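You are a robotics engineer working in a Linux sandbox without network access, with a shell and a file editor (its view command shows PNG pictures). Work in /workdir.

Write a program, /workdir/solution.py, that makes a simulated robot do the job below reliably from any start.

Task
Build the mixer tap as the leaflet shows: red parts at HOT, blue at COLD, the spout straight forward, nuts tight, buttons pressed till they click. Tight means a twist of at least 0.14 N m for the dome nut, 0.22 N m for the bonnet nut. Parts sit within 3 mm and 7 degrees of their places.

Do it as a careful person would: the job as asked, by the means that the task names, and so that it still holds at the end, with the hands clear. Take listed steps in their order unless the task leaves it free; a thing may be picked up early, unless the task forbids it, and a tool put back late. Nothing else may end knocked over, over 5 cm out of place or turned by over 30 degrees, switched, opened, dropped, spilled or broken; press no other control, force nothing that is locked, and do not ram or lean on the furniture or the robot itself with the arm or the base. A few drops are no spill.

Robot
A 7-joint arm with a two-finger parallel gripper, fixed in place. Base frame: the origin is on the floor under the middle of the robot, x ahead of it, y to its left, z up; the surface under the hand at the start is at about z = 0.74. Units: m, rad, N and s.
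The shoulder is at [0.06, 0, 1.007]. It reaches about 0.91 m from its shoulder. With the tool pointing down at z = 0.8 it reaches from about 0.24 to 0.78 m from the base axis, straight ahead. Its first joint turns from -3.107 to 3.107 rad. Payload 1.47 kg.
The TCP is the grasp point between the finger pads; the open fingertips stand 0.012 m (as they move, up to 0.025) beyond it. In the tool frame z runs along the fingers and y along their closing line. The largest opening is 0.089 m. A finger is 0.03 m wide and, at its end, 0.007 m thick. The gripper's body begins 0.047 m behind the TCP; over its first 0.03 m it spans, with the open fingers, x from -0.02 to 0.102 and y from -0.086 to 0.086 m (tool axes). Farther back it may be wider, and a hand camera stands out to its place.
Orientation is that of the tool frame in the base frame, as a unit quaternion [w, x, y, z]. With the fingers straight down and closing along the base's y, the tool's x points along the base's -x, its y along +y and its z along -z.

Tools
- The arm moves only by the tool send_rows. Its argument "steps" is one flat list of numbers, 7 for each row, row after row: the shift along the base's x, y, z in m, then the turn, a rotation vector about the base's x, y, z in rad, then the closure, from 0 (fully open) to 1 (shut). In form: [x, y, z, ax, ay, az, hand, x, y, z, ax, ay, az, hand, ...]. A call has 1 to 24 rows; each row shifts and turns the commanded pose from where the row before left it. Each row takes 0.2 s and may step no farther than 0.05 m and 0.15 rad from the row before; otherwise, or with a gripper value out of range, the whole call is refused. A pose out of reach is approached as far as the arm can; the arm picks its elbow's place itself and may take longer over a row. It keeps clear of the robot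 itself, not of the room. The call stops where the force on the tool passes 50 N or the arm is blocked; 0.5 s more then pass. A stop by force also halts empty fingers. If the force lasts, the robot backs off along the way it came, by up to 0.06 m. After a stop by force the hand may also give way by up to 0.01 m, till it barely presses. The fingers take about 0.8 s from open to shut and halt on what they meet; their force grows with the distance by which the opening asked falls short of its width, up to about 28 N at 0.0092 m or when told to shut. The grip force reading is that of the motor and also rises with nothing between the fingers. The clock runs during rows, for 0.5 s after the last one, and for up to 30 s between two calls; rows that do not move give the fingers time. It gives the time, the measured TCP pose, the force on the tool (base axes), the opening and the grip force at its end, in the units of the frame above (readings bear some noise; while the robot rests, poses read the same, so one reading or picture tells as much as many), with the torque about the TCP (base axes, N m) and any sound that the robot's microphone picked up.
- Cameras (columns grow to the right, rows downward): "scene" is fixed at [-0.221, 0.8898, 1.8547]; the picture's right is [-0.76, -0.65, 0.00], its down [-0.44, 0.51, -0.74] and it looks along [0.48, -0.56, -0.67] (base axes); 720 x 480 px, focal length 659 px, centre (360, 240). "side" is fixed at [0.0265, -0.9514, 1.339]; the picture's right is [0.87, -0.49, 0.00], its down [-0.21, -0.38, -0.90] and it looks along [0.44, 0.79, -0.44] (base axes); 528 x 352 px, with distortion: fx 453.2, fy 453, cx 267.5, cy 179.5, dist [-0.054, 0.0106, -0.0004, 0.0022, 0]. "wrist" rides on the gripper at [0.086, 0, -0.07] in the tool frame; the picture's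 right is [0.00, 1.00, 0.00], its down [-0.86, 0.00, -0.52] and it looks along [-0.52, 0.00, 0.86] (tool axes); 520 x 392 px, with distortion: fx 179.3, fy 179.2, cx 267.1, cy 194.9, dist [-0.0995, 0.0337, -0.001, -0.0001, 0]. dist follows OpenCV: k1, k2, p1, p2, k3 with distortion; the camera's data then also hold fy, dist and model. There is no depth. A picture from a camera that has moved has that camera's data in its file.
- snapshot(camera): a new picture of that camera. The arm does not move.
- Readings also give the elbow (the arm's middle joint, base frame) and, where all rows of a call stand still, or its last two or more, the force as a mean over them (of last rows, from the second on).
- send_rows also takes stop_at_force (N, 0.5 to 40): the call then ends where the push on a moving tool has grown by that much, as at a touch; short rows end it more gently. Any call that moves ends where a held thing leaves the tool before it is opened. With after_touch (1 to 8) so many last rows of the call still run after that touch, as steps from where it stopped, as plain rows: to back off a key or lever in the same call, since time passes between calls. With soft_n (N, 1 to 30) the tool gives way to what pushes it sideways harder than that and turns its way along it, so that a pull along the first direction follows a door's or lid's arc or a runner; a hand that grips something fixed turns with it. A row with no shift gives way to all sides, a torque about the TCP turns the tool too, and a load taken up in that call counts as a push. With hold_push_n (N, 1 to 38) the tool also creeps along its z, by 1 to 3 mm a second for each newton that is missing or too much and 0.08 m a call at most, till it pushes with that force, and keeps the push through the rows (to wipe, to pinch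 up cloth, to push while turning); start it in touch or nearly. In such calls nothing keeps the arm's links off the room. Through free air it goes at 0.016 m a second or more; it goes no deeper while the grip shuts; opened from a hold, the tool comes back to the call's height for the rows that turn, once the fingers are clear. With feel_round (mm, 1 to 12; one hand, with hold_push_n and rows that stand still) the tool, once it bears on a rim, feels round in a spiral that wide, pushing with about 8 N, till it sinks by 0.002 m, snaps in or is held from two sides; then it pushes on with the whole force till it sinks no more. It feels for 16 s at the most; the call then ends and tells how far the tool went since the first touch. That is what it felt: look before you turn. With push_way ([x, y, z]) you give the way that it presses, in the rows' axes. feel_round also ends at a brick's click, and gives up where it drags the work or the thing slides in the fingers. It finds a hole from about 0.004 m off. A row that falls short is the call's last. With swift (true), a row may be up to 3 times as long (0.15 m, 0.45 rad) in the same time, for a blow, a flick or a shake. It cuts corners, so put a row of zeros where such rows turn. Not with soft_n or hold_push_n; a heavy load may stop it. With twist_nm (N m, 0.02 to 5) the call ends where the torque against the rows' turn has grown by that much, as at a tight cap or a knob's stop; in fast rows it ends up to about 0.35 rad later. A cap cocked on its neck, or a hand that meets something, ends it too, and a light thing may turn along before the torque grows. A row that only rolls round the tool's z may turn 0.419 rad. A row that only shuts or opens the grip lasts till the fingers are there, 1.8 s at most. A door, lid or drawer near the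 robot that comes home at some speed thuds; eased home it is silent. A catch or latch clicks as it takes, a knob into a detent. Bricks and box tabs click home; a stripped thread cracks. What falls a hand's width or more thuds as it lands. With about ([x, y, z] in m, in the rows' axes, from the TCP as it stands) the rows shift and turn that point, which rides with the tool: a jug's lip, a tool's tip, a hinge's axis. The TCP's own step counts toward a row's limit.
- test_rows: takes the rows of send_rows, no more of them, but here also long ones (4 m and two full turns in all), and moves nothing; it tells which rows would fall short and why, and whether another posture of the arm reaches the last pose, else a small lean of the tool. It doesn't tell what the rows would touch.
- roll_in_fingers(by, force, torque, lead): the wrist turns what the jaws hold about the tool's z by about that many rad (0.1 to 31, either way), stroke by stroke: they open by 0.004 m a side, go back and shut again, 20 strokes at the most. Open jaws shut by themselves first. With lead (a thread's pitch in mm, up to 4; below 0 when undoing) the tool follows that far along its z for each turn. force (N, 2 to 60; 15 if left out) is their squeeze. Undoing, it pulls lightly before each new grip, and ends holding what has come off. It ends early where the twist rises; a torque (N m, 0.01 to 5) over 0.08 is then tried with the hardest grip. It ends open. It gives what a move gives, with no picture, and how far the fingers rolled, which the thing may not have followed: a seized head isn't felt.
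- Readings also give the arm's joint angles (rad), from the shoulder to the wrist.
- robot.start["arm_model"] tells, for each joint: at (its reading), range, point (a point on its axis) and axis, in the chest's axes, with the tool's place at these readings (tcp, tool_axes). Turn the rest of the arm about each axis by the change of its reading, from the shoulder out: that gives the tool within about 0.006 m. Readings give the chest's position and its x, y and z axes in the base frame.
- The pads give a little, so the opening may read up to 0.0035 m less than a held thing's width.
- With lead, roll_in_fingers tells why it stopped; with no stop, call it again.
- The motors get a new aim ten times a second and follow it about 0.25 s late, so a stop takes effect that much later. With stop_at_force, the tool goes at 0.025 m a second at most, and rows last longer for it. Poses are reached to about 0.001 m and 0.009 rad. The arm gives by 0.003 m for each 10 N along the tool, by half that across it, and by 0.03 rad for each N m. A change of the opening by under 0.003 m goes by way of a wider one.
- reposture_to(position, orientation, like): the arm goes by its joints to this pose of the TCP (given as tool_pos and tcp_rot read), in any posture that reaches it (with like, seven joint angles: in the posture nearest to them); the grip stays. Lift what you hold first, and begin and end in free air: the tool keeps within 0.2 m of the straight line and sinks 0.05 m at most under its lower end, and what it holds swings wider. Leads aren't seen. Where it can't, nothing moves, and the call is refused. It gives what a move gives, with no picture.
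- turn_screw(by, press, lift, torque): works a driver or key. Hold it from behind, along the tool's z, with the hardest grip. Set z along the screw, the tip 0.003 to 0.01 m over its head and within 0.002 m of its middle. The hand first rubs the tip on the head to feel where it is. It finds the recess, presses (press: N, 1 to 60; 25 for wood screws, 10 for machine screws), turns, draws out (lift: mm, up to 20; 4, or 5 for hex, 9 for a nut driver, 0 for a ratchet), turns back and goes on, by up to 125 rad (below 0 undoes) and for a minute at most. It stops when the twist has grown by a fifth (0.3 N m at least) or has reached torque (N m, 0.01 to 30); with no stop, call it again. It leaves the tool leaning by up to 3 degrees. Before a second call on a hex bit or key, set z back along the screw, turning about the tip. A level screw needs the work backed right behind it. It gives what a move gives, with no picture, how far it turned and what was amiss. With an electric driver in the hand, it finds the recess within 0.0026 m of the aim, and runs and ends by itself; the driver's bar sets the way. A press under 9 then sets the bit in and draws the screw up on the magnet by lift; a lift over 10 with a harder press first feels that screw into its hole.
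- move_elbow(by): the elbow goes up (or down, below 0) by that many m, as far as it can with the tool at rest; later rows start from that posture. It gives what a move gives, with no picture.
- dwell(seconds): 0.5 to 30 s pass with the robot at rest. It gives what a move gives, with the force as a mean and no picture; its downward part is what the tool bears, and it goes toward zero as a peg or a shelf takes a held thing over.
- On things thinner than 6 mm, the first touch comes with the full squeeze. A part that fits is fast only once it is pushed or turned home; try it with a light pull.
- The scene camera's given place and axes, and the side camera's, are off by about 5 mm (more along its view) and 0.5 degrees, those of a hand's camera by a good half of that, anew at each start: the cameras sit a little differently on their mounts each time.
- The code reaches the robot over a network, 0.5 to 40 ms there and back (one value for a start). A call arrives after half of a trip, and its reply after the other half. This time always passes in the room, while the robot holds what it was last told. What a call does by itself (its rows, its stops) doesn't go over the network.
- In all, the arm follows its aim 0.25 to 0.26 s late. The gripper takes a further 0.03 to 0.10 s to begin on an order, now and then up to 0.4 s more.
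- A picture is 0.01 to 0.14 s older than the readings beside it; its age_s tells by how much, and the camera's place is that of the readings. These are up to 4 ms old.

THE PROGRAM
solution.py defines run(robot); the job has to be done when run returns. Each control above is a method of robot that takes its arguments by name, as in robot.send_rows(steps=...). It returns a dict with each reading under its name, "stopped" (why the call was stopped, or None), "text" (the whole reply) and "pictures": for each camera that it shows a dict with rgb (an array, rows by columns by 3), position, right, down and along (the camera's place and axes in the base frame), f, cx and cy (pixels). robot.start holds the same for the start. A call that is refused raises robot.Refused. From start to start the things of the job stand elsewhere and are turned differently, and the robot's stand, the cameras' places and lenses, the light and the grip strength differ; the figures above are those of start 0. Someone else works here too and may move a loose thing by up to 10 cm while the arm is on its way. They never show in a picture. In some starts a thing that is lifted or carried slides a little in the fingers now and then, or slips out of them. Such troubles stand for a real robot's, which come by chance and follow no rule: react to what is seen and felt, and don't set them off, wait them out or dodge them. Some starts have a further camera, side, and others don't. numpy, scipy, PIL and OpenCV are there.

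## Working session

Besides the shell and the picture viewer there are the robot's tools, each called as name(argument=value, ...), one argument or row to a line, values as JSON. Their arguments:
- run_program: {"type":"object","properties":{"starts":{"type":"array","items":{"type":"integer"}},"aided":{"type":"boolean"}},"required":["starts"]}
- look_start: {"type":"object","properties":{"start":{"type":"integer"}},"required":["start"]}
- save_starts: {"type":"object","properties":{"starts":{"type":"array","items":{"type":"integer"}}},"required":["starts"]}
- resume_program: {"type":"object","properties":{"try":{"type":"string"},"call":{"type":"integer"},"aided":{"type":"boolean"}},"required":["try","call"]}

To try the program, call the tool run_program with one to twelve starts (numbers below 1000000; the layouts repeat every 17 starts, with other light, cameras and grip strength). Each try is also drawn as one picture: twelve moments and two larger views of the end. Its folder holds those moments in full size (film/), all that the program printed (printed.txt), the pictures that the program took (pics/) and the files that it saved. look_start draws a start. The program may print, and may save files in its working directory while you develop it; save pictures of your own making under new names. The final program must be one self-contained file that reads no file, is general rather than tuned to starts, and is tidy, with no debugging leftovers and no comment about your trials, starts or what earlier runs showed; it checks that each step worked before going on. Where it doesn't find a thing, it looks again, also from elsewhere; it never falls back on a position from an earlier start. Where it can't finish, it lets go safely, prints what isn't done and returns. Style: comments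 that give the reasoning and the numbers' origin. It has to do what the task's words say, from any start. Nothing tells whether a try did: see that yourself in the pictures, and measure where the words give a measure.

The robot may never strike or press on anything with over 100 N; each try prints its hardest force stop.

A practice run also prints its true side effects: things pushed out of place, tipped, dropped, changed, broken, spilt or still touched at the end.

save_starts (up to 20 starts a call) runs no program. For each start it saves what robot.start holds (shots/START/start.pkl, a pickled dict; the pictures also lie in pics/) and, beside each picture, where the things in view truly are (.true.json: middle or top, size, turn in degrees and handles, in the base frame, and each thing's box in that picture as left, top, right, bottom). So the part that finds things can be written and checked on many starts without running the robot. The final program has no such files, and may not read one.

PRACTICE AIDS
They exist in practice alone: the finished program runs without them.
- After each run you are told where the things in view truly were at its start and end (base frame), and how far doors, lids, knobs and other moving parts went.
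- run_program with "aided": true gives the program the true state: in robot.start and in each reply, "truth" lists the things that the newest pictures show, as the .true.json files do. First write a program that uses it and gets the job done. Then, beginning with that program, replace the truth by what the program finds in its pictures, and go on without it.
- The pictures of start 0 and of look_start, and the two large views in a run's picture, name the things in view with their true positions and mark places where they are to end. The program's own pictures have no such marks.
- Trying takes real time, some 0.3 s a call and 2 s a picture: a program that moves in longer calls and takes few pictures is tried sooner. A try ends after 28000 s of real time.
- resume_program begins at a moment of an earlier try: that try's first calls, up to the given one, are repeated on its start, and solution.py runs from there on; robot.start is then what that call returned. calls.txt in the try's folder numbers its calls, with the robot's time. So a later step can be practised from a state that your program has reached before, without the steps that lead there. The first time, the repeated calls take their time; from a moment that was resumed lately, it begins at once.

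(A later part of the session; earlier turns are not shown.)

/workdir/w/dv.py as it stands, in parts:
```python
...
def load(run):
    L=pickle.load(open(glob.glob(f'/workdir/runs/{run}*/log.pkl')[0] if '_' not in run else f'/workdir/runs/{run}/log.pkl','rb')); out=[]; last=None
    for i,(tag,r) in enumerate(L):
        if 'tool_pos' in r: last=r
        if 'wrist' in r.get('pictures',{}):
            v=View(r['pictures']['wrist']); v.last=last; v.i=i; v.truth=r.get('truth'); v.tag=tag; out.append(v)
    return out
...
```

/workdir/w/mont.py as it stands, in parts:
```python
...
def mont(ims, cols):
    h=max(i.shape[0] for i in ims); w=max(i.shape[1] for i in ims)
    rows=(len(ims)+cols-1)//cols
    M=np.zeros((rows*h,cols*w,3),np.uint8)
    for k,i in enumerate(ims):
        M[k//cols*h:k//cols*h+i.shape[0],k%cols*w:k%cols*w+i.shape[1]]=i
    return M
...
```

```bash
cd /workdir/w; cat src/c_parts.py; cat stub.py dev_tail.py dv.py mk.sh
```

```text
# ---------------------------------------------------------------------------------------------
# The parts, and the room that they and the hand take
# ---------------------------------------------------------------------------------------------

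@dataclass(frozen=True)
class Kind:
    """Sizes are from calibrated pictures, the heights on the tap from touch."""
    name: str
    radius: float
    height: float
    width: float    # between the pads when it is held
    tips: float     # height of the fingertips over its foot when it is held
    catch: float    # its foot goes no lower than this on the tap unless it is well centred
    rest: float     # where its foot comes to rest on the tap (a nut: on the start of its thread)
    push: float     # enough to slide it on, too little to cock it in the fingers
    colour: str = ""

    def __str__(self):
        return f"{self.colour} {self.name}".strip()


STEM_TOP = 0.882
RING = Kind("bearing ring", 0.0185, 0.010, 0.037, 0.002, 0.859, 0.816, 3)
SPOUT = Kind("spout", 0.0183, 0.034, 0.016, 0.016, 0.859, 0.826, 5)
DOME = Kind("dome nut", 0.016, 0.021, 0.032, 0.006, 0.872, 0.8696, 4)
CARTRIDGES = [Kind("cartridge", 0.0108, 0.074, 0.008, 0.050, 0.833, 0.808, 5, colour)
              for colour in ("red", "blue")]
BONNET = Kind("bonnet nut", 0.0194, 0.026, 0.0385, 0.008, 0.833, 0.8284, 5)
BELL = Kind("bell cover", 0.0245, 0.030, 0.049, 0.008, 0.850, 0.824, 5)
HANDLE = Kind("handle", 0.0255, 0.020, 0.0427, 0.004, STEM_TOP, 0.854, 9)
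BUTTONS = [Kind("button", 0.009, 0.012, 0.018, 0.003, STEM_TOP, 0.8745, 6, colour)
           for colour in ("red", "blue")]

CARTRIDGE_BODY = 0.0375   # the coloured part; above it is the stem
STEM_RADIUS = 0.004
SPOUT_LENGTH = 0.161      # from the hub's axis to the far side of the nozzle
SPOUT_HOLD = 0.040        # held on its tube, near its centre of mass: by the hub it swings down
TUBE_HEIGHT = 0.025       # of the tube's middle there
# One pad lies on a wing's tip and the other across the two other wings, so the hole is off centre.
HANDLE_OFFSET = 0.0042


@dataclass(eq=False)
class Part:
    """`foot` is the middle of its underside. Its own z is its axis, its x the tube or a wing."""
    kind: Kind
    foot: np.ndarray
    frame: Rot

    @property
    def axis(self):
        return self.frame.apply(UP)

    @property
    def yaw(self):
        return np.arctan2(*self.frame.apply([1, 0, 0])[1::-1])

    @property
    def upright(self):
        return self.axis[2] > 0.9

    @property
    def lying(self):
        return abs(self.axis[2]) < 0.5

    def point(self, local):
        return self.foot + self.frame.apply(local)

    def moved(self, shift, turn):
        return Part(self.kind, shift + turn.apply(self.foot), turn * self.frame)

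    def solids(self):
        kind, middle = self.kind, self.point([0, 0, self.kind.height / 2])
        if self.lying:
            return [solid(middle, np.arctan2(*self.axis[1::-1]), (kind.height / 2, kind.radius),
                          middle[2] + kind.radius)]
        found = [solid(middle, 0, (0, 0), middle[2] + kind.height / 2, rounded=kind.radius)]
        if kind is SPOUT:   # the tube rises to 0.047; fingers fit under it once it is on the tap
            found += [solid(self.point([x, 0, 0]), self.yaw, (half, 0), self.foot[2] + top, 0.009,
                            self.foot[2] - 0.002) for x, half, top in ((0.03, 0.02, 0.035), (0.1, 0.052, 0.047))]
        return found

    def skin(self):
        """Points on its outside, for when it is carried."""
        kind = self.kind
        top = CARTRIDGE_BODY if kind in CARTRIDGES else kind.height
        points = [circle((0, 0, z), kind.radius, 10)[0] for z in (0, top)] + [[[0, 0, kind.height]]]
        if kind is SPOUT:
            points += [[[x, y, 0] for x in np.linspace(0.03, SPOUT_LENGTH, 10) for y in (-0.008, 0.008)]]
        return self.point(np.vstack(points))


def standing(kind, foot, yaw=0.0):
    return Part(kind, np.array(foot, float), about_z(yaw))


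def laid(kind, middle, towards):
    """A part on its side on the table, its top pointing `towards`."""
    foot = at_height(middle, TABLE + kind.radius) - kind.height / 2 * heading(towards)
    return Part(kind, foot, about_z(towards) * Rot.from_euler("y", np.pi / 2))


def solid(middle, yaw, half, top, rounded=0.0, bottom=-1.0, slope=0.0):
    """An upright box with rounded corners; its top may rise along `yaw`."""
    return (middle[0], middle[1], yaw, *half, rounded, top, bottom, slope)


def clearance(points, solids):
    """The least distance from any of the points to any of the solids."""
    points = np.reshape(points, (-1, 3))
    least, low, high = 1.0, points.min(0), points.max(0)
    for x, y, yaw, half_u, half_v, rounded, top, bottom, slope in solids:
        span = np.hypot(half_u, half_v) + rounded + 0.03
        if x + span < low[0] or x - span > high[0] or y + span < low[1] or y - span > high[1]:
            continue
        dx, dy = points[:, 0] - x, points[:, 1] - y
        u, v = dx * np.cos(yaw) + dy * np.sin(yaw), dy * np.cos(yaw) - dx * np.sin(yaw)
        aside = np.hypot(np.maximum(abs(u) - half_u, 0), np.maximum(abs(v) - half_v, 0)) - rounded
        over = np.maximum((points[:, 2] - top - slope * u) / np.hypot(1, slope), bottom - points[:, 2])
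        apart = np.maximum(aside, over) if rounded else np.where(aside > 0, np.maximum(aside, over), over)
        least = min(least, apart.min())
    return least


@lru_cache(None)
def hand_skin(opening):
    """Points on the outside of fingers, gripper, camera and wrist, in the tool frame."""
    tip, pad = tip_length(opening), opening / 2
    # A finger thickens towards its joints: (thickness, from, to) behind its tip.
    finger = ((0.008, 0, 0.02), (0.012, 0.02, 0.04), (0.025, 0.04, 0.052), (0.036, 0.052, 0.065),
              (0.042, 0.065, 0.11))
    boxes = [((-0.015, 0.015), (side * pad, side * (pad + thick)), (tip - to, tip - start))
             for thick, start, to in finger for side in (-1, 1)]
    boxes += [((-0.02, 0.02), (-0.045, 0.045), (-0.077, -0.047)),
              ((-0.038, 0.038), (-0.045, 0.045), (-0.13, -0.077)),
              ((0.062, 0.105), (-0.019, 0.019), (-0.13, -0.047)),
              ((-0.065, 0.06), (-0.05, 0.05), (-0.3, -0.13))]
    points = []
    for box in boxes:
        spacing = 0.01 if box[2][1] > -0.1 else 0.03
        counts = [int(np.ceil(abs(b - a) / spacing)) + 1 for a, b in box]
        cells = np.argwhere(np.ones(counts)) / (np.array(counts) - 1)
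        on_edge = np.isin(cells, (0, 1)).sum(1) + (cells[:, 2] == 1) >= 2
        points.append(np.array(box)[:, 0] + cells[on_edge] * np.diff(box).T)
    return np.vstack(points)


@dataclass
class Grasp:
    """A pose of the tool at a part, and how wide the fingers are to close and to come in."""
    part: Part
    point: np.ndarray
    frame: Rot
    width: float

    @property
    def opening(self):
        return self.width + 0.014

    @property
    def lean(self):
        return np.arccos(np.clip(-self.frame.apply(UP)[2], -1, 1))

    def backed(self, by):
        return self.point - by * self.frame.apply(UP)

    def carried_to(self, part):
        """The same hold with the part standing elsewhere."""
        turn = part.frame * self.part.frame.inv()
        return Grasp(part, part.foot + turn.apply(self.point - self.part.foot), turn * self.frame,
                     self.width)

    def in_tool(self):
        back = self.frame.inv()
        return self.part.moved(-back.apply(self.point), back)

    def room(self, solids):
        """The open hand's clearance there and on its way in; below 0 if the arm can't get there."""
        if not (reachable(self.point, self.frame) and reachable(self.backed(HOVER), self.frame)):
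            return -1.0
        skin = self.frame.apply(hand_skin(self.opening))
        if (self.point + skin)[:, 2].min() < TABLE - 0.002:
            return -1.0
        return clearance([self.backed(by) + skin for by in (0, HOVER / 3, HOVER / 1.5, HOVER)], solids)


HOVER = 0.09   # from this far back the camera sees the whole part over the fingertips


def pinch(part, where, width, face, lean):
    """Takes a part with the fingertips' lowest corner at the height of `where`. The more the tool
    leans, the nearer to that corner the part is held, so that the pads still cover it."""
    frame = tool_frame(face, lean)
    on_pad = -0.012 * np.clip(lean / 0.7, -1, 1)
    lift = (0.015 - abs(on_pad)) * abs(np.sin(lean))
    return Grasp(part, where + lift * UP - frame.apply([on_pad, 0, tip_length(width)]), frame, width)


def grasps(part, lean):
    """All ways to take the part with that lean."""
    kind = part.kind
    faces = np.radians(np.arange(0, 360, 10))
    if part.lying:
        towards = np.arctan2(*part.axis[1::-1])
        along = 0.7 * CARTRIDGE_BODY if kind in CARTRIDGES else kind.height / 2
        where = at_height(part.point([0, 0, along]), TABLE + max(kind.radius - 0.008, 0.002))
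        return [pinch(part, where, 2 * kind.radius, towards + turn, lean) for turn in (np.pi, 0)]
    if kind is SPOUT:
        found, tube = [], heading(part.yaw)
        along = tool_frame(azimuth(part.foot), lean).apply(UP)
        for side in (1, -1):
            closing = side * np.cross(tube, along) / np.linalg.norm(np.cross(tube, along))
            frame = Rot.from_matrix(np.column_stack([np.cross(closing, along), closing, along]))
            behind = tip_length(kind.width) - (TUBE_HEIGHT - kind.tips)
            found.append(Grasp(part, part.point([SPOUT_HOLD, 0, TUBE_HEIGHT]) - behind * along, frame,
                               kind.width))
        return found
    where = at_height(part.foot, min(part.foot[2], part.point([0, 0, kind.height])[2]) + kind.tips)
    if kind is HANDLE:
        return [pinch(part, where + HANDLE_OFFSET * heading(wing), kind.width, wing + turn, lean)
                for wing in part.yaw + np.radians([0, 120, 240]) for turn in (np.pi / 2, -np.pi / 2)]
    return [pinch(part, where, kind.width, face, lean) for face in faces]


ENOUGH_ROOM = 0.004   # pose and picture errors together stay well under this
AMPLE_ROOM = 0.015


def best_grasp(candidates, solids):
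    """The candidate with the most room, up to what is ample, and then with the least roll."""
    rated = [(min(room, AMPLE_ROOM) - 0.002 * abs(wrap(azimuth(g.point) - face_of(g.frame))), i)
             for i, g in enumerate(candidates) if (room := g.room(solids)) >= ENOUGH_ROOM]
    return candidates[max(rated)[1]] if rated else None


LEAFLET_HALF = 0.21
LEAFLET_SLOPE = 1.68   # it leans back by 31 degrees
TABLE_U, TABLE_V = (-0.30, 0.40), 0.62   # the table's edges in the tap's axes; behind it is a wall


def tap_solids(tap):
    found = [solid(tap.middle, tap.yaw, half, top) for half, top in
             (((0.045, 0.135), 0.78), ((0.012, 0.158), 0.747), ((0.026, 0.102), 0.792),
              ((0.019, 0.095), 0.817))]
    found += [solid(tap.point(0, v, 0), 0, (0, 0), top, radius) for v, top, radius in
              ((-SEAT_V, 0.833, 0.018), (0, 0.872, 0.011), (SEAT_V, 0.833, 0.018))]
    return found + [solid(tap.point(TABLE_U[1] + 0.1, 0, 0), tap.yaw, (0.1, 1.0), 2.0)]


def leaflet_solid(foot, yaw):
    """The leaflet and its stand, from the middle of its lower edge."""
    return solid(foot + 0.1 * heading(yaw), yaw, (0.1, LEAFLET_HALF), TABLE + 0.1 * LEAFLET_SLOPE,
                 slope=LEAFLET_SLOPE)




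def from_truth(t, view):
    n=t['name']; c=np.array(t['centre']); y=np.radians(t['yaw']); z=t['foot_top_z'][0]
    if 'leaf' in n or 'block' in n or z>.8 or z<.7: return None
    if t['tilt']>10 and not('valv' in n and abs(c[0]-.475)+abs(c[1]-.228)<.004): say('TILTED',t); return None
    if 'spout' in n: return standing(SPOUT,at_height(c+.0712*heading(y+np.pi/2),.74),y-np.pi/2)
    if 'handle' in n: return standing(HANDLE,at_height(c-.005*heading(y),.74),y)
    k={'bear':RING,'dome':DOME,'valv':CARTRIDGES,'bonn':BONNET,'bell':BELL,'inde':BUTTONS}[n[:4]]
    if isinstance(k,list):
        rgb=view.sample(view.rgb,view.project(at_height(c,.755)+np.random.default_rng(0).uniform(-.012,.012,(20,20,3)))).reshape(-1,3)+10
        red=((rgb[:,0]>1.7*rgb[:,1])).sum(); blue=((rgb[:,2]>1.3*rgb[:,0])&(rgb[:,2]>1.1*rgb[:,1])).sum()
        if max(red,blue)<8: return None
        k=k[0] if red>blue else k[1]
    if t['tilt']>45: return laid(k,c,np.radians(112))
    return standing(k,at_height(c,.74))
def survey(self, views=()):
    if len(self.fixed)==len(tap_solids(self.tap)):
        self.fixed.append(leaflet_solid(self.tap.point(.17,0,0),self.tap.yaw))
    self.loose=[]; leaf=None
    for u,v in [(-.13,.36),(-.13,.12),(-.13,-.12),(-.13,-.36),(.15,-.42),(.12,-.24),(.08,0),(.12,.24),(.15,.42)][::1 if self.tap.local(self.arm.aim)[1]>0 else -1]:
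        view=self.look_down_at(self.tap.point(u,v,TABLE))
        if view is None: say('no view',u,v); continue
        for t in self.robot.truth:
            if 'block' in t['name']: self.others=[solid(t['centre'],np.radians(t['yaw']),(.06,.025),.762)]
            if 'leaf' in t['name']: leaf=t
            p=from_truth(t,view)
            if p and all(level_gap(p.foot,q.foot)>.005 for q in self.loose): self.loose.append(p)
    if leaf:
        y=np.radians(leaf['yaw']+90); f=np.array(leaf['centre'])-.101*heading(y); self.fixed[-1]=leaflet_solid(f,y); say('leaf',self.tap.local(f),np.degrees(y-self.tap.yaw),leaf['size'])
    say('survey',len(self.loose),[str(p.kind) for p in self.loose if p.kind.colour])
def look_closely(self, part):
    view=self.look()
    P=[p for p in (from_truth(t,view) for t in self.robot.truth) if p and p.kind==part.kind]
    p=min(P,key=lambda p:level_gap(p.foot,part.foot),default=None)
    if p is None or level_gap(p.foot,part.foot)>.12: raise Trouble('not seen '+str(part.kind))
    if level_gap(p.foot,part.foot)>.004: say('MOVED',part.kind,p.foot-part.foot)
    return p
def look_in_hand(self):
    self.look(); a=self.arm; h=self.held.in_tool().moved(a.position,a.frame)
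    c=h.point([.0712 if h.kind is SPOUT else 0,0,.0235 if h.kind is SPOUT else h.kind.height/2])
    T=[t for t in self.robot.truth if h.kind.name.split()[-1 if h.kind.name[0] in 'csh' or 'butt' in h.kind.name else 0] in t['name'] and 'block' not in t['name']]
    t=min(T,key=lambda t:np.linalg.norm(c-t['centre']),default=None)
    if t: say('inhand',h.kind,(a.frame.inv().apply(t['centre']-c)*1e3).round(1),'tilt',t['tilt'],'open',a.opening)
Job.survey=survey; Job.look_closely=look_closely; Job.look_in_hand=look_in_hand


# ---- development only ----
import pickle, time, traceback
np.set_printoptions(suppress=True, linewidth=200, precision=4, legacy='1.25')
LOG = []
def say(*a):
    print('[%d]' % len(LOG), *a, file=open('dbg.txt', 'a'))
class Proxy:
    def __init__(s, r): s.r = r; s.start = r.start; s.Refused = r.Refused; s.truth = r.start.get('truth'); s.last = r.start
    def __getattr__(s, name):
        def call(**k):
            r = getattr(s.r, name)(**k)
            who = [f.name for f in traceback.extract_stack()[-4:-1]]
            LOG.append(((name, {a: b for a, b in k.items() if a != 'steps'}, who), r))
            if 'pictures' in r and r['pictures']: s.truth = r.get('truth')
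            if 'tool_pos' in r: s.last = r
            t = r['text']
            if 'heard' in t or 'out of reach' in t or (r.get('stopped') and not k.keys() & {'stop_at_force', 'twist_nm'}):
                say('  NOTE', who, [l for l in t.split('\n') if l.startswith(('heard', 'stopped', 'time', 'opening')) or 'reach' in l])
            return r
        return call
def tell(self):
    self.look()
    for t in self.robot.truth or []:
        l = self.tap.local(t['centre'])
        if abs(l[0]) < .1 and abs(l[1]) < .12 and l[2] > .8 and ('spout' in t['name'] or level_gap(t['centre'], self.arm.aim) < .03 or abs(l[1]) < .02 and self.arm.aim[2] < .94):
            say('   true', t['name'][:6], (l * 1e3).round(0)[:2], t['foot_top_z'][0], 'yaw', round((t['yaw'] - np.degrees(self.tap.yaw) + 180) % 360 - 180, 1), 'tilt', t['tilt'])
Job.tell = tell
_run = run
def run(robot):
    t0 = time.time(); p = Proxy(robot)
    try: _run(p)
    except Exception: say(traceback.format_exc()); raise
    finally:
        say('END time', p.last['time'], 'wall', time.time() - t0); pickle.dump(LOG, open('log.pkl', 'wb'))
import sys,pickle,glob,json,numpy as np,cv2
np.set_printoptions(suppress=True,linewidth=200,precision=4)
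import types
S=types.ModuleType('S'); sys.modules['S']=S
exec(compile(''.join(open(f).read() for f in sorted(glob.glob('/workdir/w/src/*.py'))),'/workdir/w/all.py','exec'),S.__dict__)
open('/workdir/w/all.py','w').write(''.join(open(f).read() for f in sorted(glob.glob('/workdir/w/src/*.py'))))
globals().update({k:v for k,v in S.__dict__.items() if not k.startswith('__')})
from mont import mont
def load(run):
    L=pickle.load(open(glob.glob(f'/workdir/runs/{run}*/log.pkl')[0] if '_' not in run else f'/workdir/runs/{run}/log.pkl','rb')); out=[]; last=None
    for i,(tag,r) in enumerate(L):
        if 'tool_pos' in r: last=r
        if 'wrist' in r.get('pictures',{}):
            v=View(r['pictures']['wrist']); v.last=last; v.i=i; v.truth=r.get('truth'); v.tag=tag; out.append(v)
    return out
def crop(v,P,half,scale,pts=None,col=(255,0,255)):
    u,w=v.project(P); M=np.array([[scale,0,(half-u)*scale],[0,scale,(half-w)*scale]])
    im=cv2.warpAffine(np.ascontiguousarray(v.picture['rgb'][...,::-1]),M,(int(2*half*scale),)*2,flags=cv2.INTER_CUBIC)
    if pts is not None:
        for a,b in (v.project(pts)-[u,w]+half)*scale:
            if abs(a)<1e4 and abs(b)<1e4: cv2.circle(im,(int(a*16),int(b*16)),12,col,-1,cv2.LINE_AA,4)
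    return im
#!/bin/bash
cd /workdir/w
case $1 in
 stub) cat src/*.py stub.py dev_tail.py > ../solution.py;;
 dev) cat src/*.py dev_tail.py > ../solution.py;;
 final) cat src/*.py | grep -v '#D$' > ../solution.py;;
esac
python3 -m py_compile ../solution.py && wc -l ../solution.py
```

```bash
cd /workdir/w; cat src/e_job.py
```

```text
# ---------------------------------------------------------------------------------------------
# The job
# ---------------------------------------------------------------------------------------------

@dataclass(frozen=True)
class Thread:
    turn: float    # from resting on the thread to tight
    tight: float   # the twist that the task asks for
    twist: float   # the twist aimed at: half as much again, yet under where the fingers slip
    seat: float    # height of the nut's foot when it is tight


PITCH = 0.0015
THREADS = {DOME: Thread(37.0, 0.14, 0.25, 0.861), BONNET: Thread(19.0, 0.22, 0.33, 0.824)}
# Nothing loose is taller than a cartridge, so above this the hand is safe from what was moved.
OVER_LOOSE_PARTS = TABLE + 0.074
TRAVEL_ROOM = 0.015
TRIES = 6


class Job:
    def __init__(self, robot):
        self.robot, self.arm = robot, Arm(robot)
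        self.mount = np.zeros(6)
        self.tap, self.hot_side = None, 1
        self.fixed = []    # solids of the tap, the wall and the leaflet
        self.others = []   # solids of loose things that are no part of the tap
        self.loose = []    # parts on the table
        self.fitted = []   # parts on the tap
        self.held = None   # the Grasp in force

    # ----- moving and looking -----

    def solids(self, but=None):
        return self.fixed + self.others + [s for part in self.loose + self.fitted
                                           if part is not but for s in part.solids()]

    def travel(self, point, frame):
        """Goes there by the lowest way that keeps the hand and what it holds clear of everything."""
        arm = self.arm
        opening = self.held.width if self.held else max(arm.opening, FULL_OPENING * (1 - arm.closure))
        skin = hand_skin(round(opening, 3))
        if self.held:
            skin = np.vstack([skin, self.held.in_tool().skin()])
        solids = self.solids() + [solid(point, 0, (2, 2), OVER_LOOSE_PARTS)]
        lowest = max(arm.aim[2], point[2])
        for height in (None, *np.arange(lowest, max(lowest, 1.05) + 0.01, 0.015)):
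            legs = arm.path(point, frame, height)
            if all(clearance(p + f.apply(skin), solids) >= TRAVEL_ROOM for p, f in legs[1]):
                return arm.follow(legs)
        raise Trouble("no free way for the hand")

    def look(self):
        picture = self.robot.snapshot(camera="wrist")["pictures"]["wrist"]
        return View(picture, self.mount)

    def look_down_at(self, point, height=0.31):
        """A picture with the point in the clear upper half, as nearly from above as the arm can."""
        for lean in sorted(np.arange(-0.3, 1.05, 0.1), key=lambda lean: abs(lean - 0.21)):
            frame = tool_frame(azimuth(point), lean)
            eye = at_height(point, TABLE + height) - height * np.tan(lean - 0.2) * heading(azimuth(point))
            place = eye - frame.apply([0.086, 0, -0.07])
            if reachable(place, frame) and clearance(
                    place + frame.apply(hand_skin(FULL_OPENING)), self.solids()) > TRAVEL_ROOM:
                self.arm.set_opening(FULL_OPENING)
                self.travel(place, frame)
                return self.look()
        return None

    def find_tap(self):
        """Finds the tap body, calibrates the hand's camera on it and reads where HOT is."""
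        pictures = self.robot.start["pictures"]
        spots = [spot_board(View(pictures[name], on_hand=name == "wrist")) for name in ("scene", "wrist")]
        for attempt in range(3):
            rough = max(spots, key=lambda spot: spot[0])[1]
            side = np.sign(self.arm.roll)
            # First from the front, for the labels; then from close above with the hand rolled.
            self.arm.follow(self.arm.path(rough.point(-0.12, 0, 0.98),
                                          tool_frame(azimuth(rough.middle) - side * 2.6)))
            views = [self.look()]
            for roll in (-1.5, 0, 1.5):
                self.arm.follow(self.arm.path(rough.point(0, 0, 0.92), tool_frame(rough.yaw + side * roll)))
                views.append(self.look())
            spots = [spot_board(view) for view in views[1:]]
            self.tap, self.mount, share = fit_tap(views, max(spots, key=lambda spot: spot[0])[1])
            say('tap', self.tap, self.mount * 1e3, share)  #D
            if share > 0.7:   # a true fit has 0.85 or more
                self.fixed = tap_solids(self.tap)
                return views
        raise Trouble("the tap body was not found")

    # ----- taking and putting down -----

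    def take(self, part, choose):
        """Looks at the part from over it and takes it with the grasp that `choose(part)` gives."""
        arm = self.arm
        for _ in range(4):
            grasp = choose(part)
            if grasp is None:
                raise Trouble(f"the hand has no room at the {part.kind}")
            arm.set_opening(grasp.opening)
            self.travel(grasp.backed(HOVER), grasp.frame)
            seen = self.look_closely(part)
            shifted = level_gap(seen.foot, part.foot)
            self.loose[self.loose.index(part)] = part = seen
            grasp = min(grasps(part, grasp.lean), key=lambda g: (g.frame * grasp.frame.inv()).magnitude())
            if shifted < 0.008 and grasp.room(self.solids(but=part)) > ENOUGH_ROOM / 2:
                break
        else:
            raise Trouble(f"the {part.kind} was never twice in the same place")
        # Down to just over the part, then feeling the way: it may have been moved since the look.
        guarded = part.kind.height - part.kind.tips + 0.008
        arm.follow(arm.path(grasp.backed(guarded), grasp.frame))
        if arm.shift(grasp.point - arm.aim, stop_at_force=6):
            arm.shift(grasp.backed(HOVER) - grasp.point)
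            raise Trouble(f"a finger met something at the {part.kind}")
        arm.grip(0)
        say('grip', part.kind, arm.opening, arm.reading['grasp_force'])  #D
        if not -0.0035 < arm.opening - grasp.width < 0.002:
            arm.grip(grasp.opening)
            arm.shift(grasp.backed(HOVER) - grasp.point)
            raise Trouble(f"the fingers did not find the {part.kind}")
        # The pads centre it along their closing line; the other ways it is where the tool found it.
        closing = grasp.frame.apply([0, 1, 0])
        error = arm.position - grasp.point
        self.held = Grasp(part, grasp.point + error - closing * (closing @ error), grasp.frame, grasp.width)
        self.loose.remove(part)
        if grasp.lean > 0.1:
            arm.shift(0.025 * UP)
            arm.shift(grasp.backed(HOVER / 2) - grasp.point)

    def let_go(self):
        self.arm.grip(self.held.opening)
        self.held = None

    def foot_height(self):
        """Of the part in the hand."""
        return self.arm.position[2] + self.arm.frame.apply(self.held.in_tool().foot)[2]

    def put_down(self, part):
        """Sets what is held on the table, to stand or lie as `part` does."""
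        arm, there = self.arm, self.held.carried_to(part)
        self.travel(there.point + 0.012 * UP, there.frame)
        self.look_in_hand()
        arm.shift(-0.02 * UP, stop_at_force=3)
        self.let_go()
        self.loose.append(part)
        arm.shift(there.backed(HOVER) - there.point)

    # ----- getting a part ready -----

    def places(self, kind, v):
        """The ways a part may sit on the tap: the leaflet has a wing of each handle towards COLD."""
        if kind is SPOUT:
            yaws = [np.pi]
        elif kind is HANDLE:
            yaws = np.radians([0, 120, 240]) - self.hot_side * np.pi / 2
        else:
            yaws = np.radians(np.arange(0, 360, 10))
        return [standing(kind, self.tap.point(0, v, kind.rest), self.tap.yaw + yaw) for yaw in yaws]

    def fitting_grasp(self, part, solids=None):
        """A grasp from straight above with which the part can go on the tap, or None."""
        if not part.upright:
            return None
        candidates = grasps(part, 0.0)
        if part.kind is SPOUT:   # joint 7 can't bring the camera to the nozzle's side there
            candidates = [g for g in candidates if g.frame.apply([1, 0, 0]) @ heading(part.yaw) < 0]
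        return best_grasp(candidates, self.solids(but=part) if solids is None else solids)

    def finished_solids(self, but):
        """What will be in the way once the whole tap is built."""
        built = [self.places(kind, v)[0] for kind, v in self.steps()]
        return self.solids(but) + [s for part in built for s in part.solids()]

    def turning_grasp(self, part, solids):
        """For a part on its side: from beyond its top, so that a quarter turn stands it up."""
        return best_grasp([grasps(part, lean)[0] for lean in (1.0, 1.1, 0.9)], solids)

    def free_place(self, grasp, stand_up):
        """The nearest place to put the part so that its next grasp has ample room."""
        part, solids = grasp.part, self.finished_solids(but=grasp.part)
        spots = grid(self.tap.point(-0.06, 0, TABLE), self.tap.yaw, (0.17, 0.5), 0.035).reshape(-1, 3)
        for spot in sorted(spots, key=lambda spot: level_gap(spot, part.foot)):
            if level_gap(spot, SHOULDER) > 0.66 or clearance(spot + 0.005 * UP, solids) < 0.05:
                continue
            for turn in sorted(np.radians(np.arange(-180, 180, 20)), key=abs):
                turn = about_z(turn + azimuth(spot) - azimuth(part.foot))
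                if part.upright:
                    there = Part(part.kind, spot, turn * part.frame)
                elif stand_up:
                    quarter = Rot.from_rotvec(np.cross(part.axis, UP) * np.pi / 2)
                    there = Part(part.kind, spot, turn * quarter * part.frame)
                else:
                    there = laid(part.kind, spot, np.arctan2(*turn.apply(part.axis)[1::-1]))
                u, v, _ = self.tap.local(there.skin()).T
                if (u.min() > TABLE_U[0] + 0.03 and abs(v).max() < TABLE_V - 0.05
                        and clearance(there.skin(), solids) > 0.025
                        and grasp.carried_to(there).room(solids) > AMPLE_ROOM):
                    later = (self.fitting_grasp if there.upright else self.turning_grasp)(there, solids)
                    if later and later.room(solids) > AMPLE_ROOM:
                        return there
        return None

    def move_to_free_place(self, part):
        """Brings a part one step nearer to being ready: within reach, into the open, or upright."""
        def choose(part):
            solids = self.solids(but=part)
            if part.lying and (grasp := self.turning_grasp(part, solids)):
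                return grasp
            found = [grasp for lean in (0.0, 0.3, 0.45, 0.6, 0.7, 0.8, 0.9, 1.0)
                     if (grasp := best_grasp(grasps(part, lean), solids))]
            return max(found, key=lambda g: min(g.room(solids), AMPLE_ROOM) - 0.005 * g.lean, default=None)

        say('== move', part.kind, self.tap.local(part.foot).round(3))  #D
        self.take(part, choose)
        part = self.held.part
        stand_up = part.lying and self.held.frame.apply(UP) @ part.axis < -0.7
        self.put_down(self.free_place(self.held, stand_up) or part)

    def clear_the_way(self):
        """Moves what the finished tap, and its spout above all, would leave no room to take."""
        for _ in range(2 * len(self.loose)):
            waiting = [part for part in self.loose if part.kind not in (RING, SPOUT) and not any(
                g.room(self.finished_solids(but=part)) > 2 * ENOUGH_ROOM for g in grasps(part, 0.0))
                and abs(self.tap.local(part.foot)[1]) < 0.2]
            if not waiting:
                return
            self.attempt(self.move_to_free_place, waiting[0])

    # ----- fitting -----

    def lower_onto(self, place):
        """Lowers the held part to where it rests on the tap, trying round if it catches on top."""
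        arm, kind = self.arm, place.kind
        clear = max(kind.catch, STEM_TOP if kind in (BONNET, BELL) else POST_TOP if kind in (RING, SPOUT) else 0)
        there = self.held.carried_to(place)
        self.travel(there.point + (clear + 0.012 - kind.rest) * UP, there.frame)
        self.look_in_hand()
        there = self.held.carried_to(place)
        # It is least sure how the part sits along the pads, so that way is tried first.
        offsets = [(0, 0), (0, 0), (1, 0), (-1, 0), (0, 1), (0, -1), (2, 0), (-2, 0), (1.5, 1.5),
                   (-1.5, -1.5), (1.5, -1.5), (-1.5, 1.5), (3.2, 0), (-3.2, 0)]
        lift = clear + 0.005
        for x, y in offsets:
            aim = there.point + there.frame.apply([0.001 * x, 0.001 * y, 0])
            arm.shift(aim + (lift - kind.rest) * UP - arm.aim)
            arm.shift(at_height(0.6 * (aim - arm.position), 0))   # so much of a pose's error lasts
            for push in (kind.push, 1.5 * kind.push, 2 * kind.push):
                stopped = arm.shift((kind.rest - 0.005 - self.foot_height()) * UP, stop_at_force=push)
                height = self.foot_height()
                say('lower', kind, (x, y), push, 'above rest %.1f' % (1e3 * (height - kind.rest)), 'err', ((arm.position - aim) * 1e3).round(1)[:2], arm.reading['ft_force'], arm.sounds[-1:])  #D
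                if stopped and "force" not in stopped:
                    raise Trouble(f"the {kind} was lost: {stopped}")
                if height < kind.rest + 0.002:
                    return
                if height > kind.catch - 0.002:
                    break
            else:
                return   # it is well on and only binds; let go, it slides down
            lift = height + 0.004
        raise Trouble(f"the {kind} would not go on")

    def turn_nut(self, angle, per_row, twist):
        """Turns clockwise and follows the thread down. Returns the turn and if the twist ended it."""
        arm, count = self.arm, int(np.ceil(angle / per_row))
        before, step = arm.roll, angle / count
        stopped = arm.send([[0, 0, -PITCH * step / (2 * np.pi), 0, 0, -step]] * count, twist_nm=twist)
        say('turn', '%.2f of %.2f' % (arm.roll - before, angle), stopped, arm.reading['moment'], arm.reading['ft_force'], arm.reading['grasp_force'], arm.position[2], arm.sounds[-1:])  #D
        if stopped and "torque" not in stopped:
            raise Trouble(f"turning a nut was stopped: {stopped}")
        return arm.roll - before, bool(stopped)

    def wind_back(self, axis, squeeze):
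        """Takes a new hold on the nut with the wrist's whole range to turn."""
        arm, width = self.arm, self.held.width
        arm.grip(width + 0.008)
        count = int(np.ceil((arm.roll + ROLL_LIMIT) / 0.41))
        if count > 0:
            arm.send([[0, 0, 0, 0, 0, (arm.roll + ROLL_LIMIT) / count]] * count)
        arm.follow(arm.path(at_height(axis, arm.aim[2]), tool_frame(face_of(arm.aim_frame))))
        arm.grip(width - 0.0092 * squeeze if squeeze < 1 else 0)

    def tighten(self, thread):
        """Turns on slowly with the full grip. Returns the turn and whether the nut is tight."""
        arm, before = self.arm, self.arm.roll
        if not self.turn_nut(1.5, 0.1, 0.6 * thread.twist)[1]:
            return arm.roll - before, False
        # A stop tells only by how much the twist grew, so the last bit is read step by step.
        twists = []
        while len(twists) < 16 and min(twists[-2:], default=0) < thread.twist:
            arm.send([[0, 0, 0, 0, 0, -0.05 if not twists or twists[-1] < thread.twist else -0.01]])
            twists.append(arm.reading["moment"][2])
        say('twists', twists, arm.reading['ft_force'], arm.reading['moment'], arm.sounds[-1:])  #D
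        # Weak fingers slip before the twist aimed at; what they then hold must still be enough.
        return arm.roll - before, np.mean(twists[-3:]) > 1.2 * thread.tight

    def screw_down(self, place):
        """Runs the nut down with a light grip, which can't strip it, then tightens it."""
        arm, thread, turned = self.arm, THREADS[place.kind], 0.0
        arm.shift(-0.0005 * UP)
        while turned < thread.turn + 15:
            turn, met = self.turn_nut(ROLL_LIMIT - arm.roll, 0.41, 0.12)
            turned += turn
            if met or turned > thread.turn + 7:
                self.wind_back(place.foot, 1)
                turn, tight = self.tighten(thread)
                turned += turn
                say('tightened', place.kind, turned, tight)  #D
                if tight:
                    return turned
            self.wind_back(place.foot, 0.6)
        raise Trouble(f"the {place.kind} did not get tight")

    def straighten_spout(self):
        """Tightening drags the spout along; fingers that close on the tube bring it back."""
        arm = self.arm
        arm.set_opening(0.05)
        self.travel(self.tap.point(-0.11, 0, 0.92), tool_frame(self.tap.yaw))
        self.tell()  #D
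        arm.shift((0.877 - arm.aim[2]) * UP, stop_at_force=6)
        arm.grip(SPOUT.width - 0.003)
        say('straighten', arm.opening, arm.reading['ft_force'])  #D
        arm.grip(0.035)
        arm.shift(0.05 * UP)
        self.tell()  #D

    def fit(self, kind, v):
        """One step of the leaflet."""
        arm = self.arm
        say('== fit', kind, v)  #D
        for _ in range(4):
            parts = [part for part in self.loose if part.kind == kind]
            if not parts:
                raise Trouble(f"no {kind} was found")
            ready = [part for part in parts if self.fitting_grasp(part)]
            if ready:
                break
            self.move_to_free_place(parts[0])
        else:
            raise Trouble(f"the {kind} could not be brought to hand")
        self.take(min(ready, key=lambda part: level_gap(part.foot, self.tap.point(0, v, 0))),
                  self.fitting_grasp)
        solids = self.solids()
        choices = [self.held.carried_to(place) for place in self.places(kind, v)]
        if kind in THREADS:   # with the wrist wound back, ready to turn
            place = min((g for g in choices if reachable(g.point, g.frame)),
                        key=lambda g: wrap(azimuth(g.point) - face_of(g.frame))).part
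        else:
            place = (best_grasp(choices, solids) or max(choices, key=lambda g: g.room(solids))).part
        self.lower_onto(place)
        if kind in THREADS:
            self.screw_down(place)
            place = standing(kind, at_height(place.foot, THREADS[kind].seat))
        self.let_go()
        say('released', arm.sounds[-2:])  #D
        self.fitted.append(place)
        arm.shift((0.955 - arm.aim[2]) * UP)
        self.tell()  #D
        if kind is DOME:
            self.straighten_spout()

    def steps(self):
        hot, cold = self.hot_side * SEAT_V, -self.hot_side * SEAT_V
        pairs = (CARTRIDGES, [BONNET] * 2, [BELL] * 2, [HANDLE] * 2, BUTTONS)
        return [(RING, 0), (SPOUT, 0), (DOME, 0)] + [step for pair in pairs for step in zip(pair, (hot, cold))]

    def recover(self):
        """After a trouble: puts down what is still held, and looks how things lie now."""
        arm = self.arm
        if self.held and arm.opening > self.held.width - 0.005:
            arm.shift(max(0.0, 0.9 - self.foot_height()) * UP)
            self.put_down(self.free_place(self.held, False) or self.held.part)
        self.held = None
        self.survey()

    def attempt(self, action, *arguments):
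        try:
            action(*arguments)
            return True
        except Trouble as trouble:
            print(f"Trouble: {trouble}; looking again.")
            say('TROUBLE', trouble, self.arm.sounds[-2:])  #D
            self.recover()
            return False

    def build(self):
        self.survey(self.find_tap())
        self.clear_the_way()
        for kind, v in self.steps():
            if not any(self.attempt(self.fit, kind, v) for _ in range(TRIES)):
                raise Trouble(f"the {kind} could not be fitted")


def run(robot):
    job = Job(robot)
    try:
        job.build()
        print("The tap is built.")
    except Trouble as trouble:
        print(f"Not done: {trouble}.")
```

```bash
cd /workdir/w; cat mont.py; cat > m1.py <<'E'
from dv import *
V=load('016_start27')
print([(v.i,v.tag[2][-2:]) for v in V][:30])
ims=[np.ascontiguousarray(v.picture['rgb'][...,::-1]) for v in V[4:13]]
cv2.imwrite('/tmp/a.png',np.vstack([np.hstack(ims[i*3:i*3+3]) for i in range(3)]))
E
python3 m1.py; ls ../runs; ls ../runs/016_start27 | head -30
```

```text
import pickle, numpy as np, cv2, sys
def mont(ims, cols):
    h=max(i.shape[0] for i in ims); w=max(i.shape[1] for i in ims)
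    rows=(len(ims)+cols-1)//cols
    M=np.zeros((rows*h,cols*w,3),np.uint8)
    for k,i in enumerate(ims):
        M[k//cols*h:k//cols*h+i.shape[0],k%cols*w:k%cols*w+i.shape[1]]=i
    return M
if __name__=='__main__':
    D=[pickle.load(open(f'shots/{s}/start.pkl','rb')) for s in range(17)]
    for g in range(0,17,6):
        cv2.imwrite(f'w/m_scene{g}.png',mont([d['pictures']['scene']['rgb'][...,::-1] for d in D[g:g+6]],2))
    cv2.imwrite('w/m_wrist.png',mont([d['pictures']['wrist']['rgb'][...,::-1] for d in D[:9]],3))
    cv2.imwrite('w/m_wrist2.png',mont([d['pictures']['wrist']['rgb'][...,::-1] for d in D[9:]],3))
    for s,d in enumerate(D):
        print(s,d['tool_pos'],d['tcp_rot'],d['chest position'],d['joint angles'],{k:(np.round(v['position'],2).tolist(),v['f'],v['rgb'].shape) for k,v in d['pictures'].items()})
[(1, ['find_tap', 'look']), (3, ['find_tap', 'look']), (5, ['find_tap', 'look']), (7, ['find_tap', 'look']), (9, ['look_down_at', 'look']), (11, ['look_down_at', 'look']), (13, ['look_down_at', 'look']), (15, ['look_down_at', 'look']), (17, ['look_down_at', 'look']), (19, ['look_down_at', 'look']), (21, ['look_down_at', 'look']), (23, ['look_down_at', 'look']), (25, ['look_down_at', 'look']), (27, ['look_closely', 'look']), (32, ['look_in_hand', 'look']), (38, ['tell', 'look']), (41, ['look_closely', 'look']), (46, ['look_in_hand', 'look']), (52, ['tell', 'look']), (54, ['look_closely', 'look']), (60, ['look_in_hand', 'look']), (118, ['tell', 'look']), (120, ['tell', 'look']), (125, ['tell', 'look']), (127, ['look_closely', 'look']), (134, ['look_in_hand', 'look']), (139, ['look_closely', 'look']), (144, ['look_in_hand', 'look']), (150, ['tell', 'look']), (152, ['look_closely', 'look'])]
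002_start1
003_start0
004_start0
005_start0
007_start0
008_start0
009_start0
010_start0
011_start0
012_start1
012_start15
012_start3
012_start6
013_start0
014_start0
015_start0
015_start13
015_start2
016_start18
016_start20
016_start21
016_start22
016_start23
016_start24
016_start25
016_start26
016_start27
016_start28
016_start29
016_start32
calls.txt
dbg.txt
film
film.png
log.pkl
pics
printed.txt
solution.py
```

View /tmp/a.png

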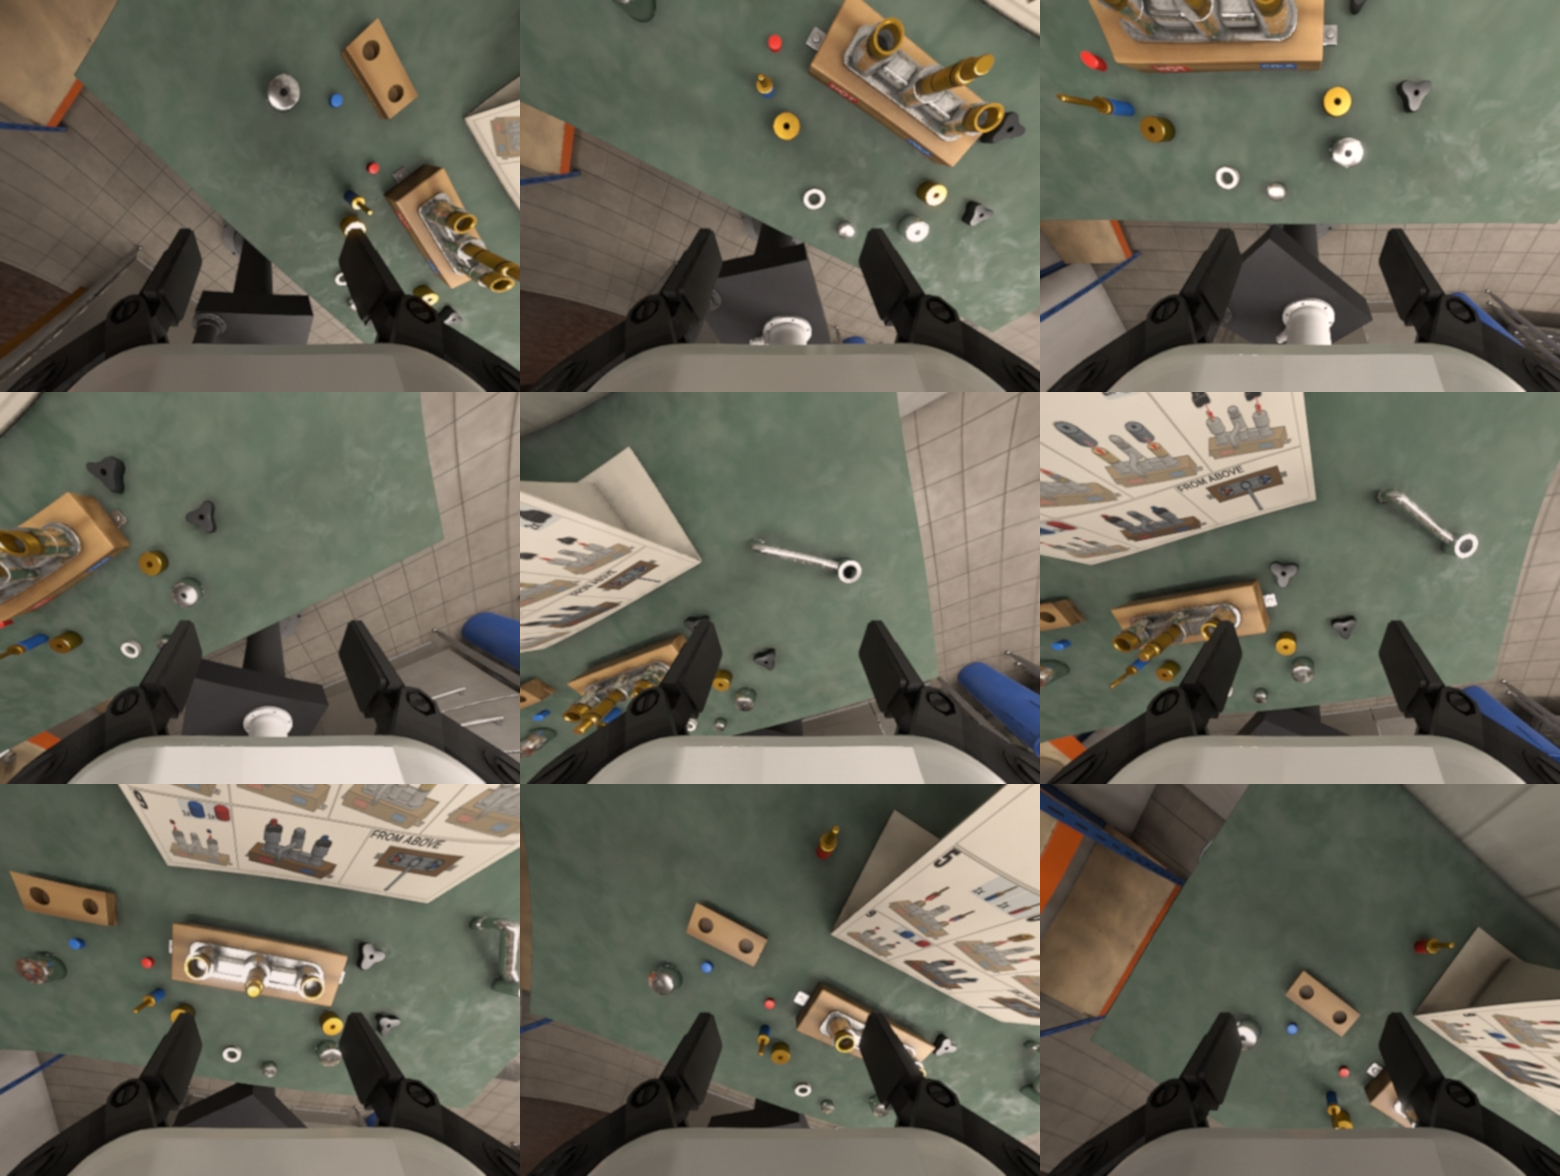

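```bash
cd /workdir/w; cat > m1.py <<'E'
from dv import *
V=load('016_start27')
def mid(v): return cv2.resize(np.ascontiguousarray(v.picture['rgb'][90:300,170:365,::-1]),None,fx=1.3,fy=1.3,interpolation=cv2.INTER_CUBIC)
ims=[mid(v) for v in V if v.tag[2][-2] in('look_closely','look_in_hand')]
print(len(ims))
cv2.imwrite('/tmp/a.png',mont(ims[:30],6))
E
python3 m1.py
```

```text
35
```

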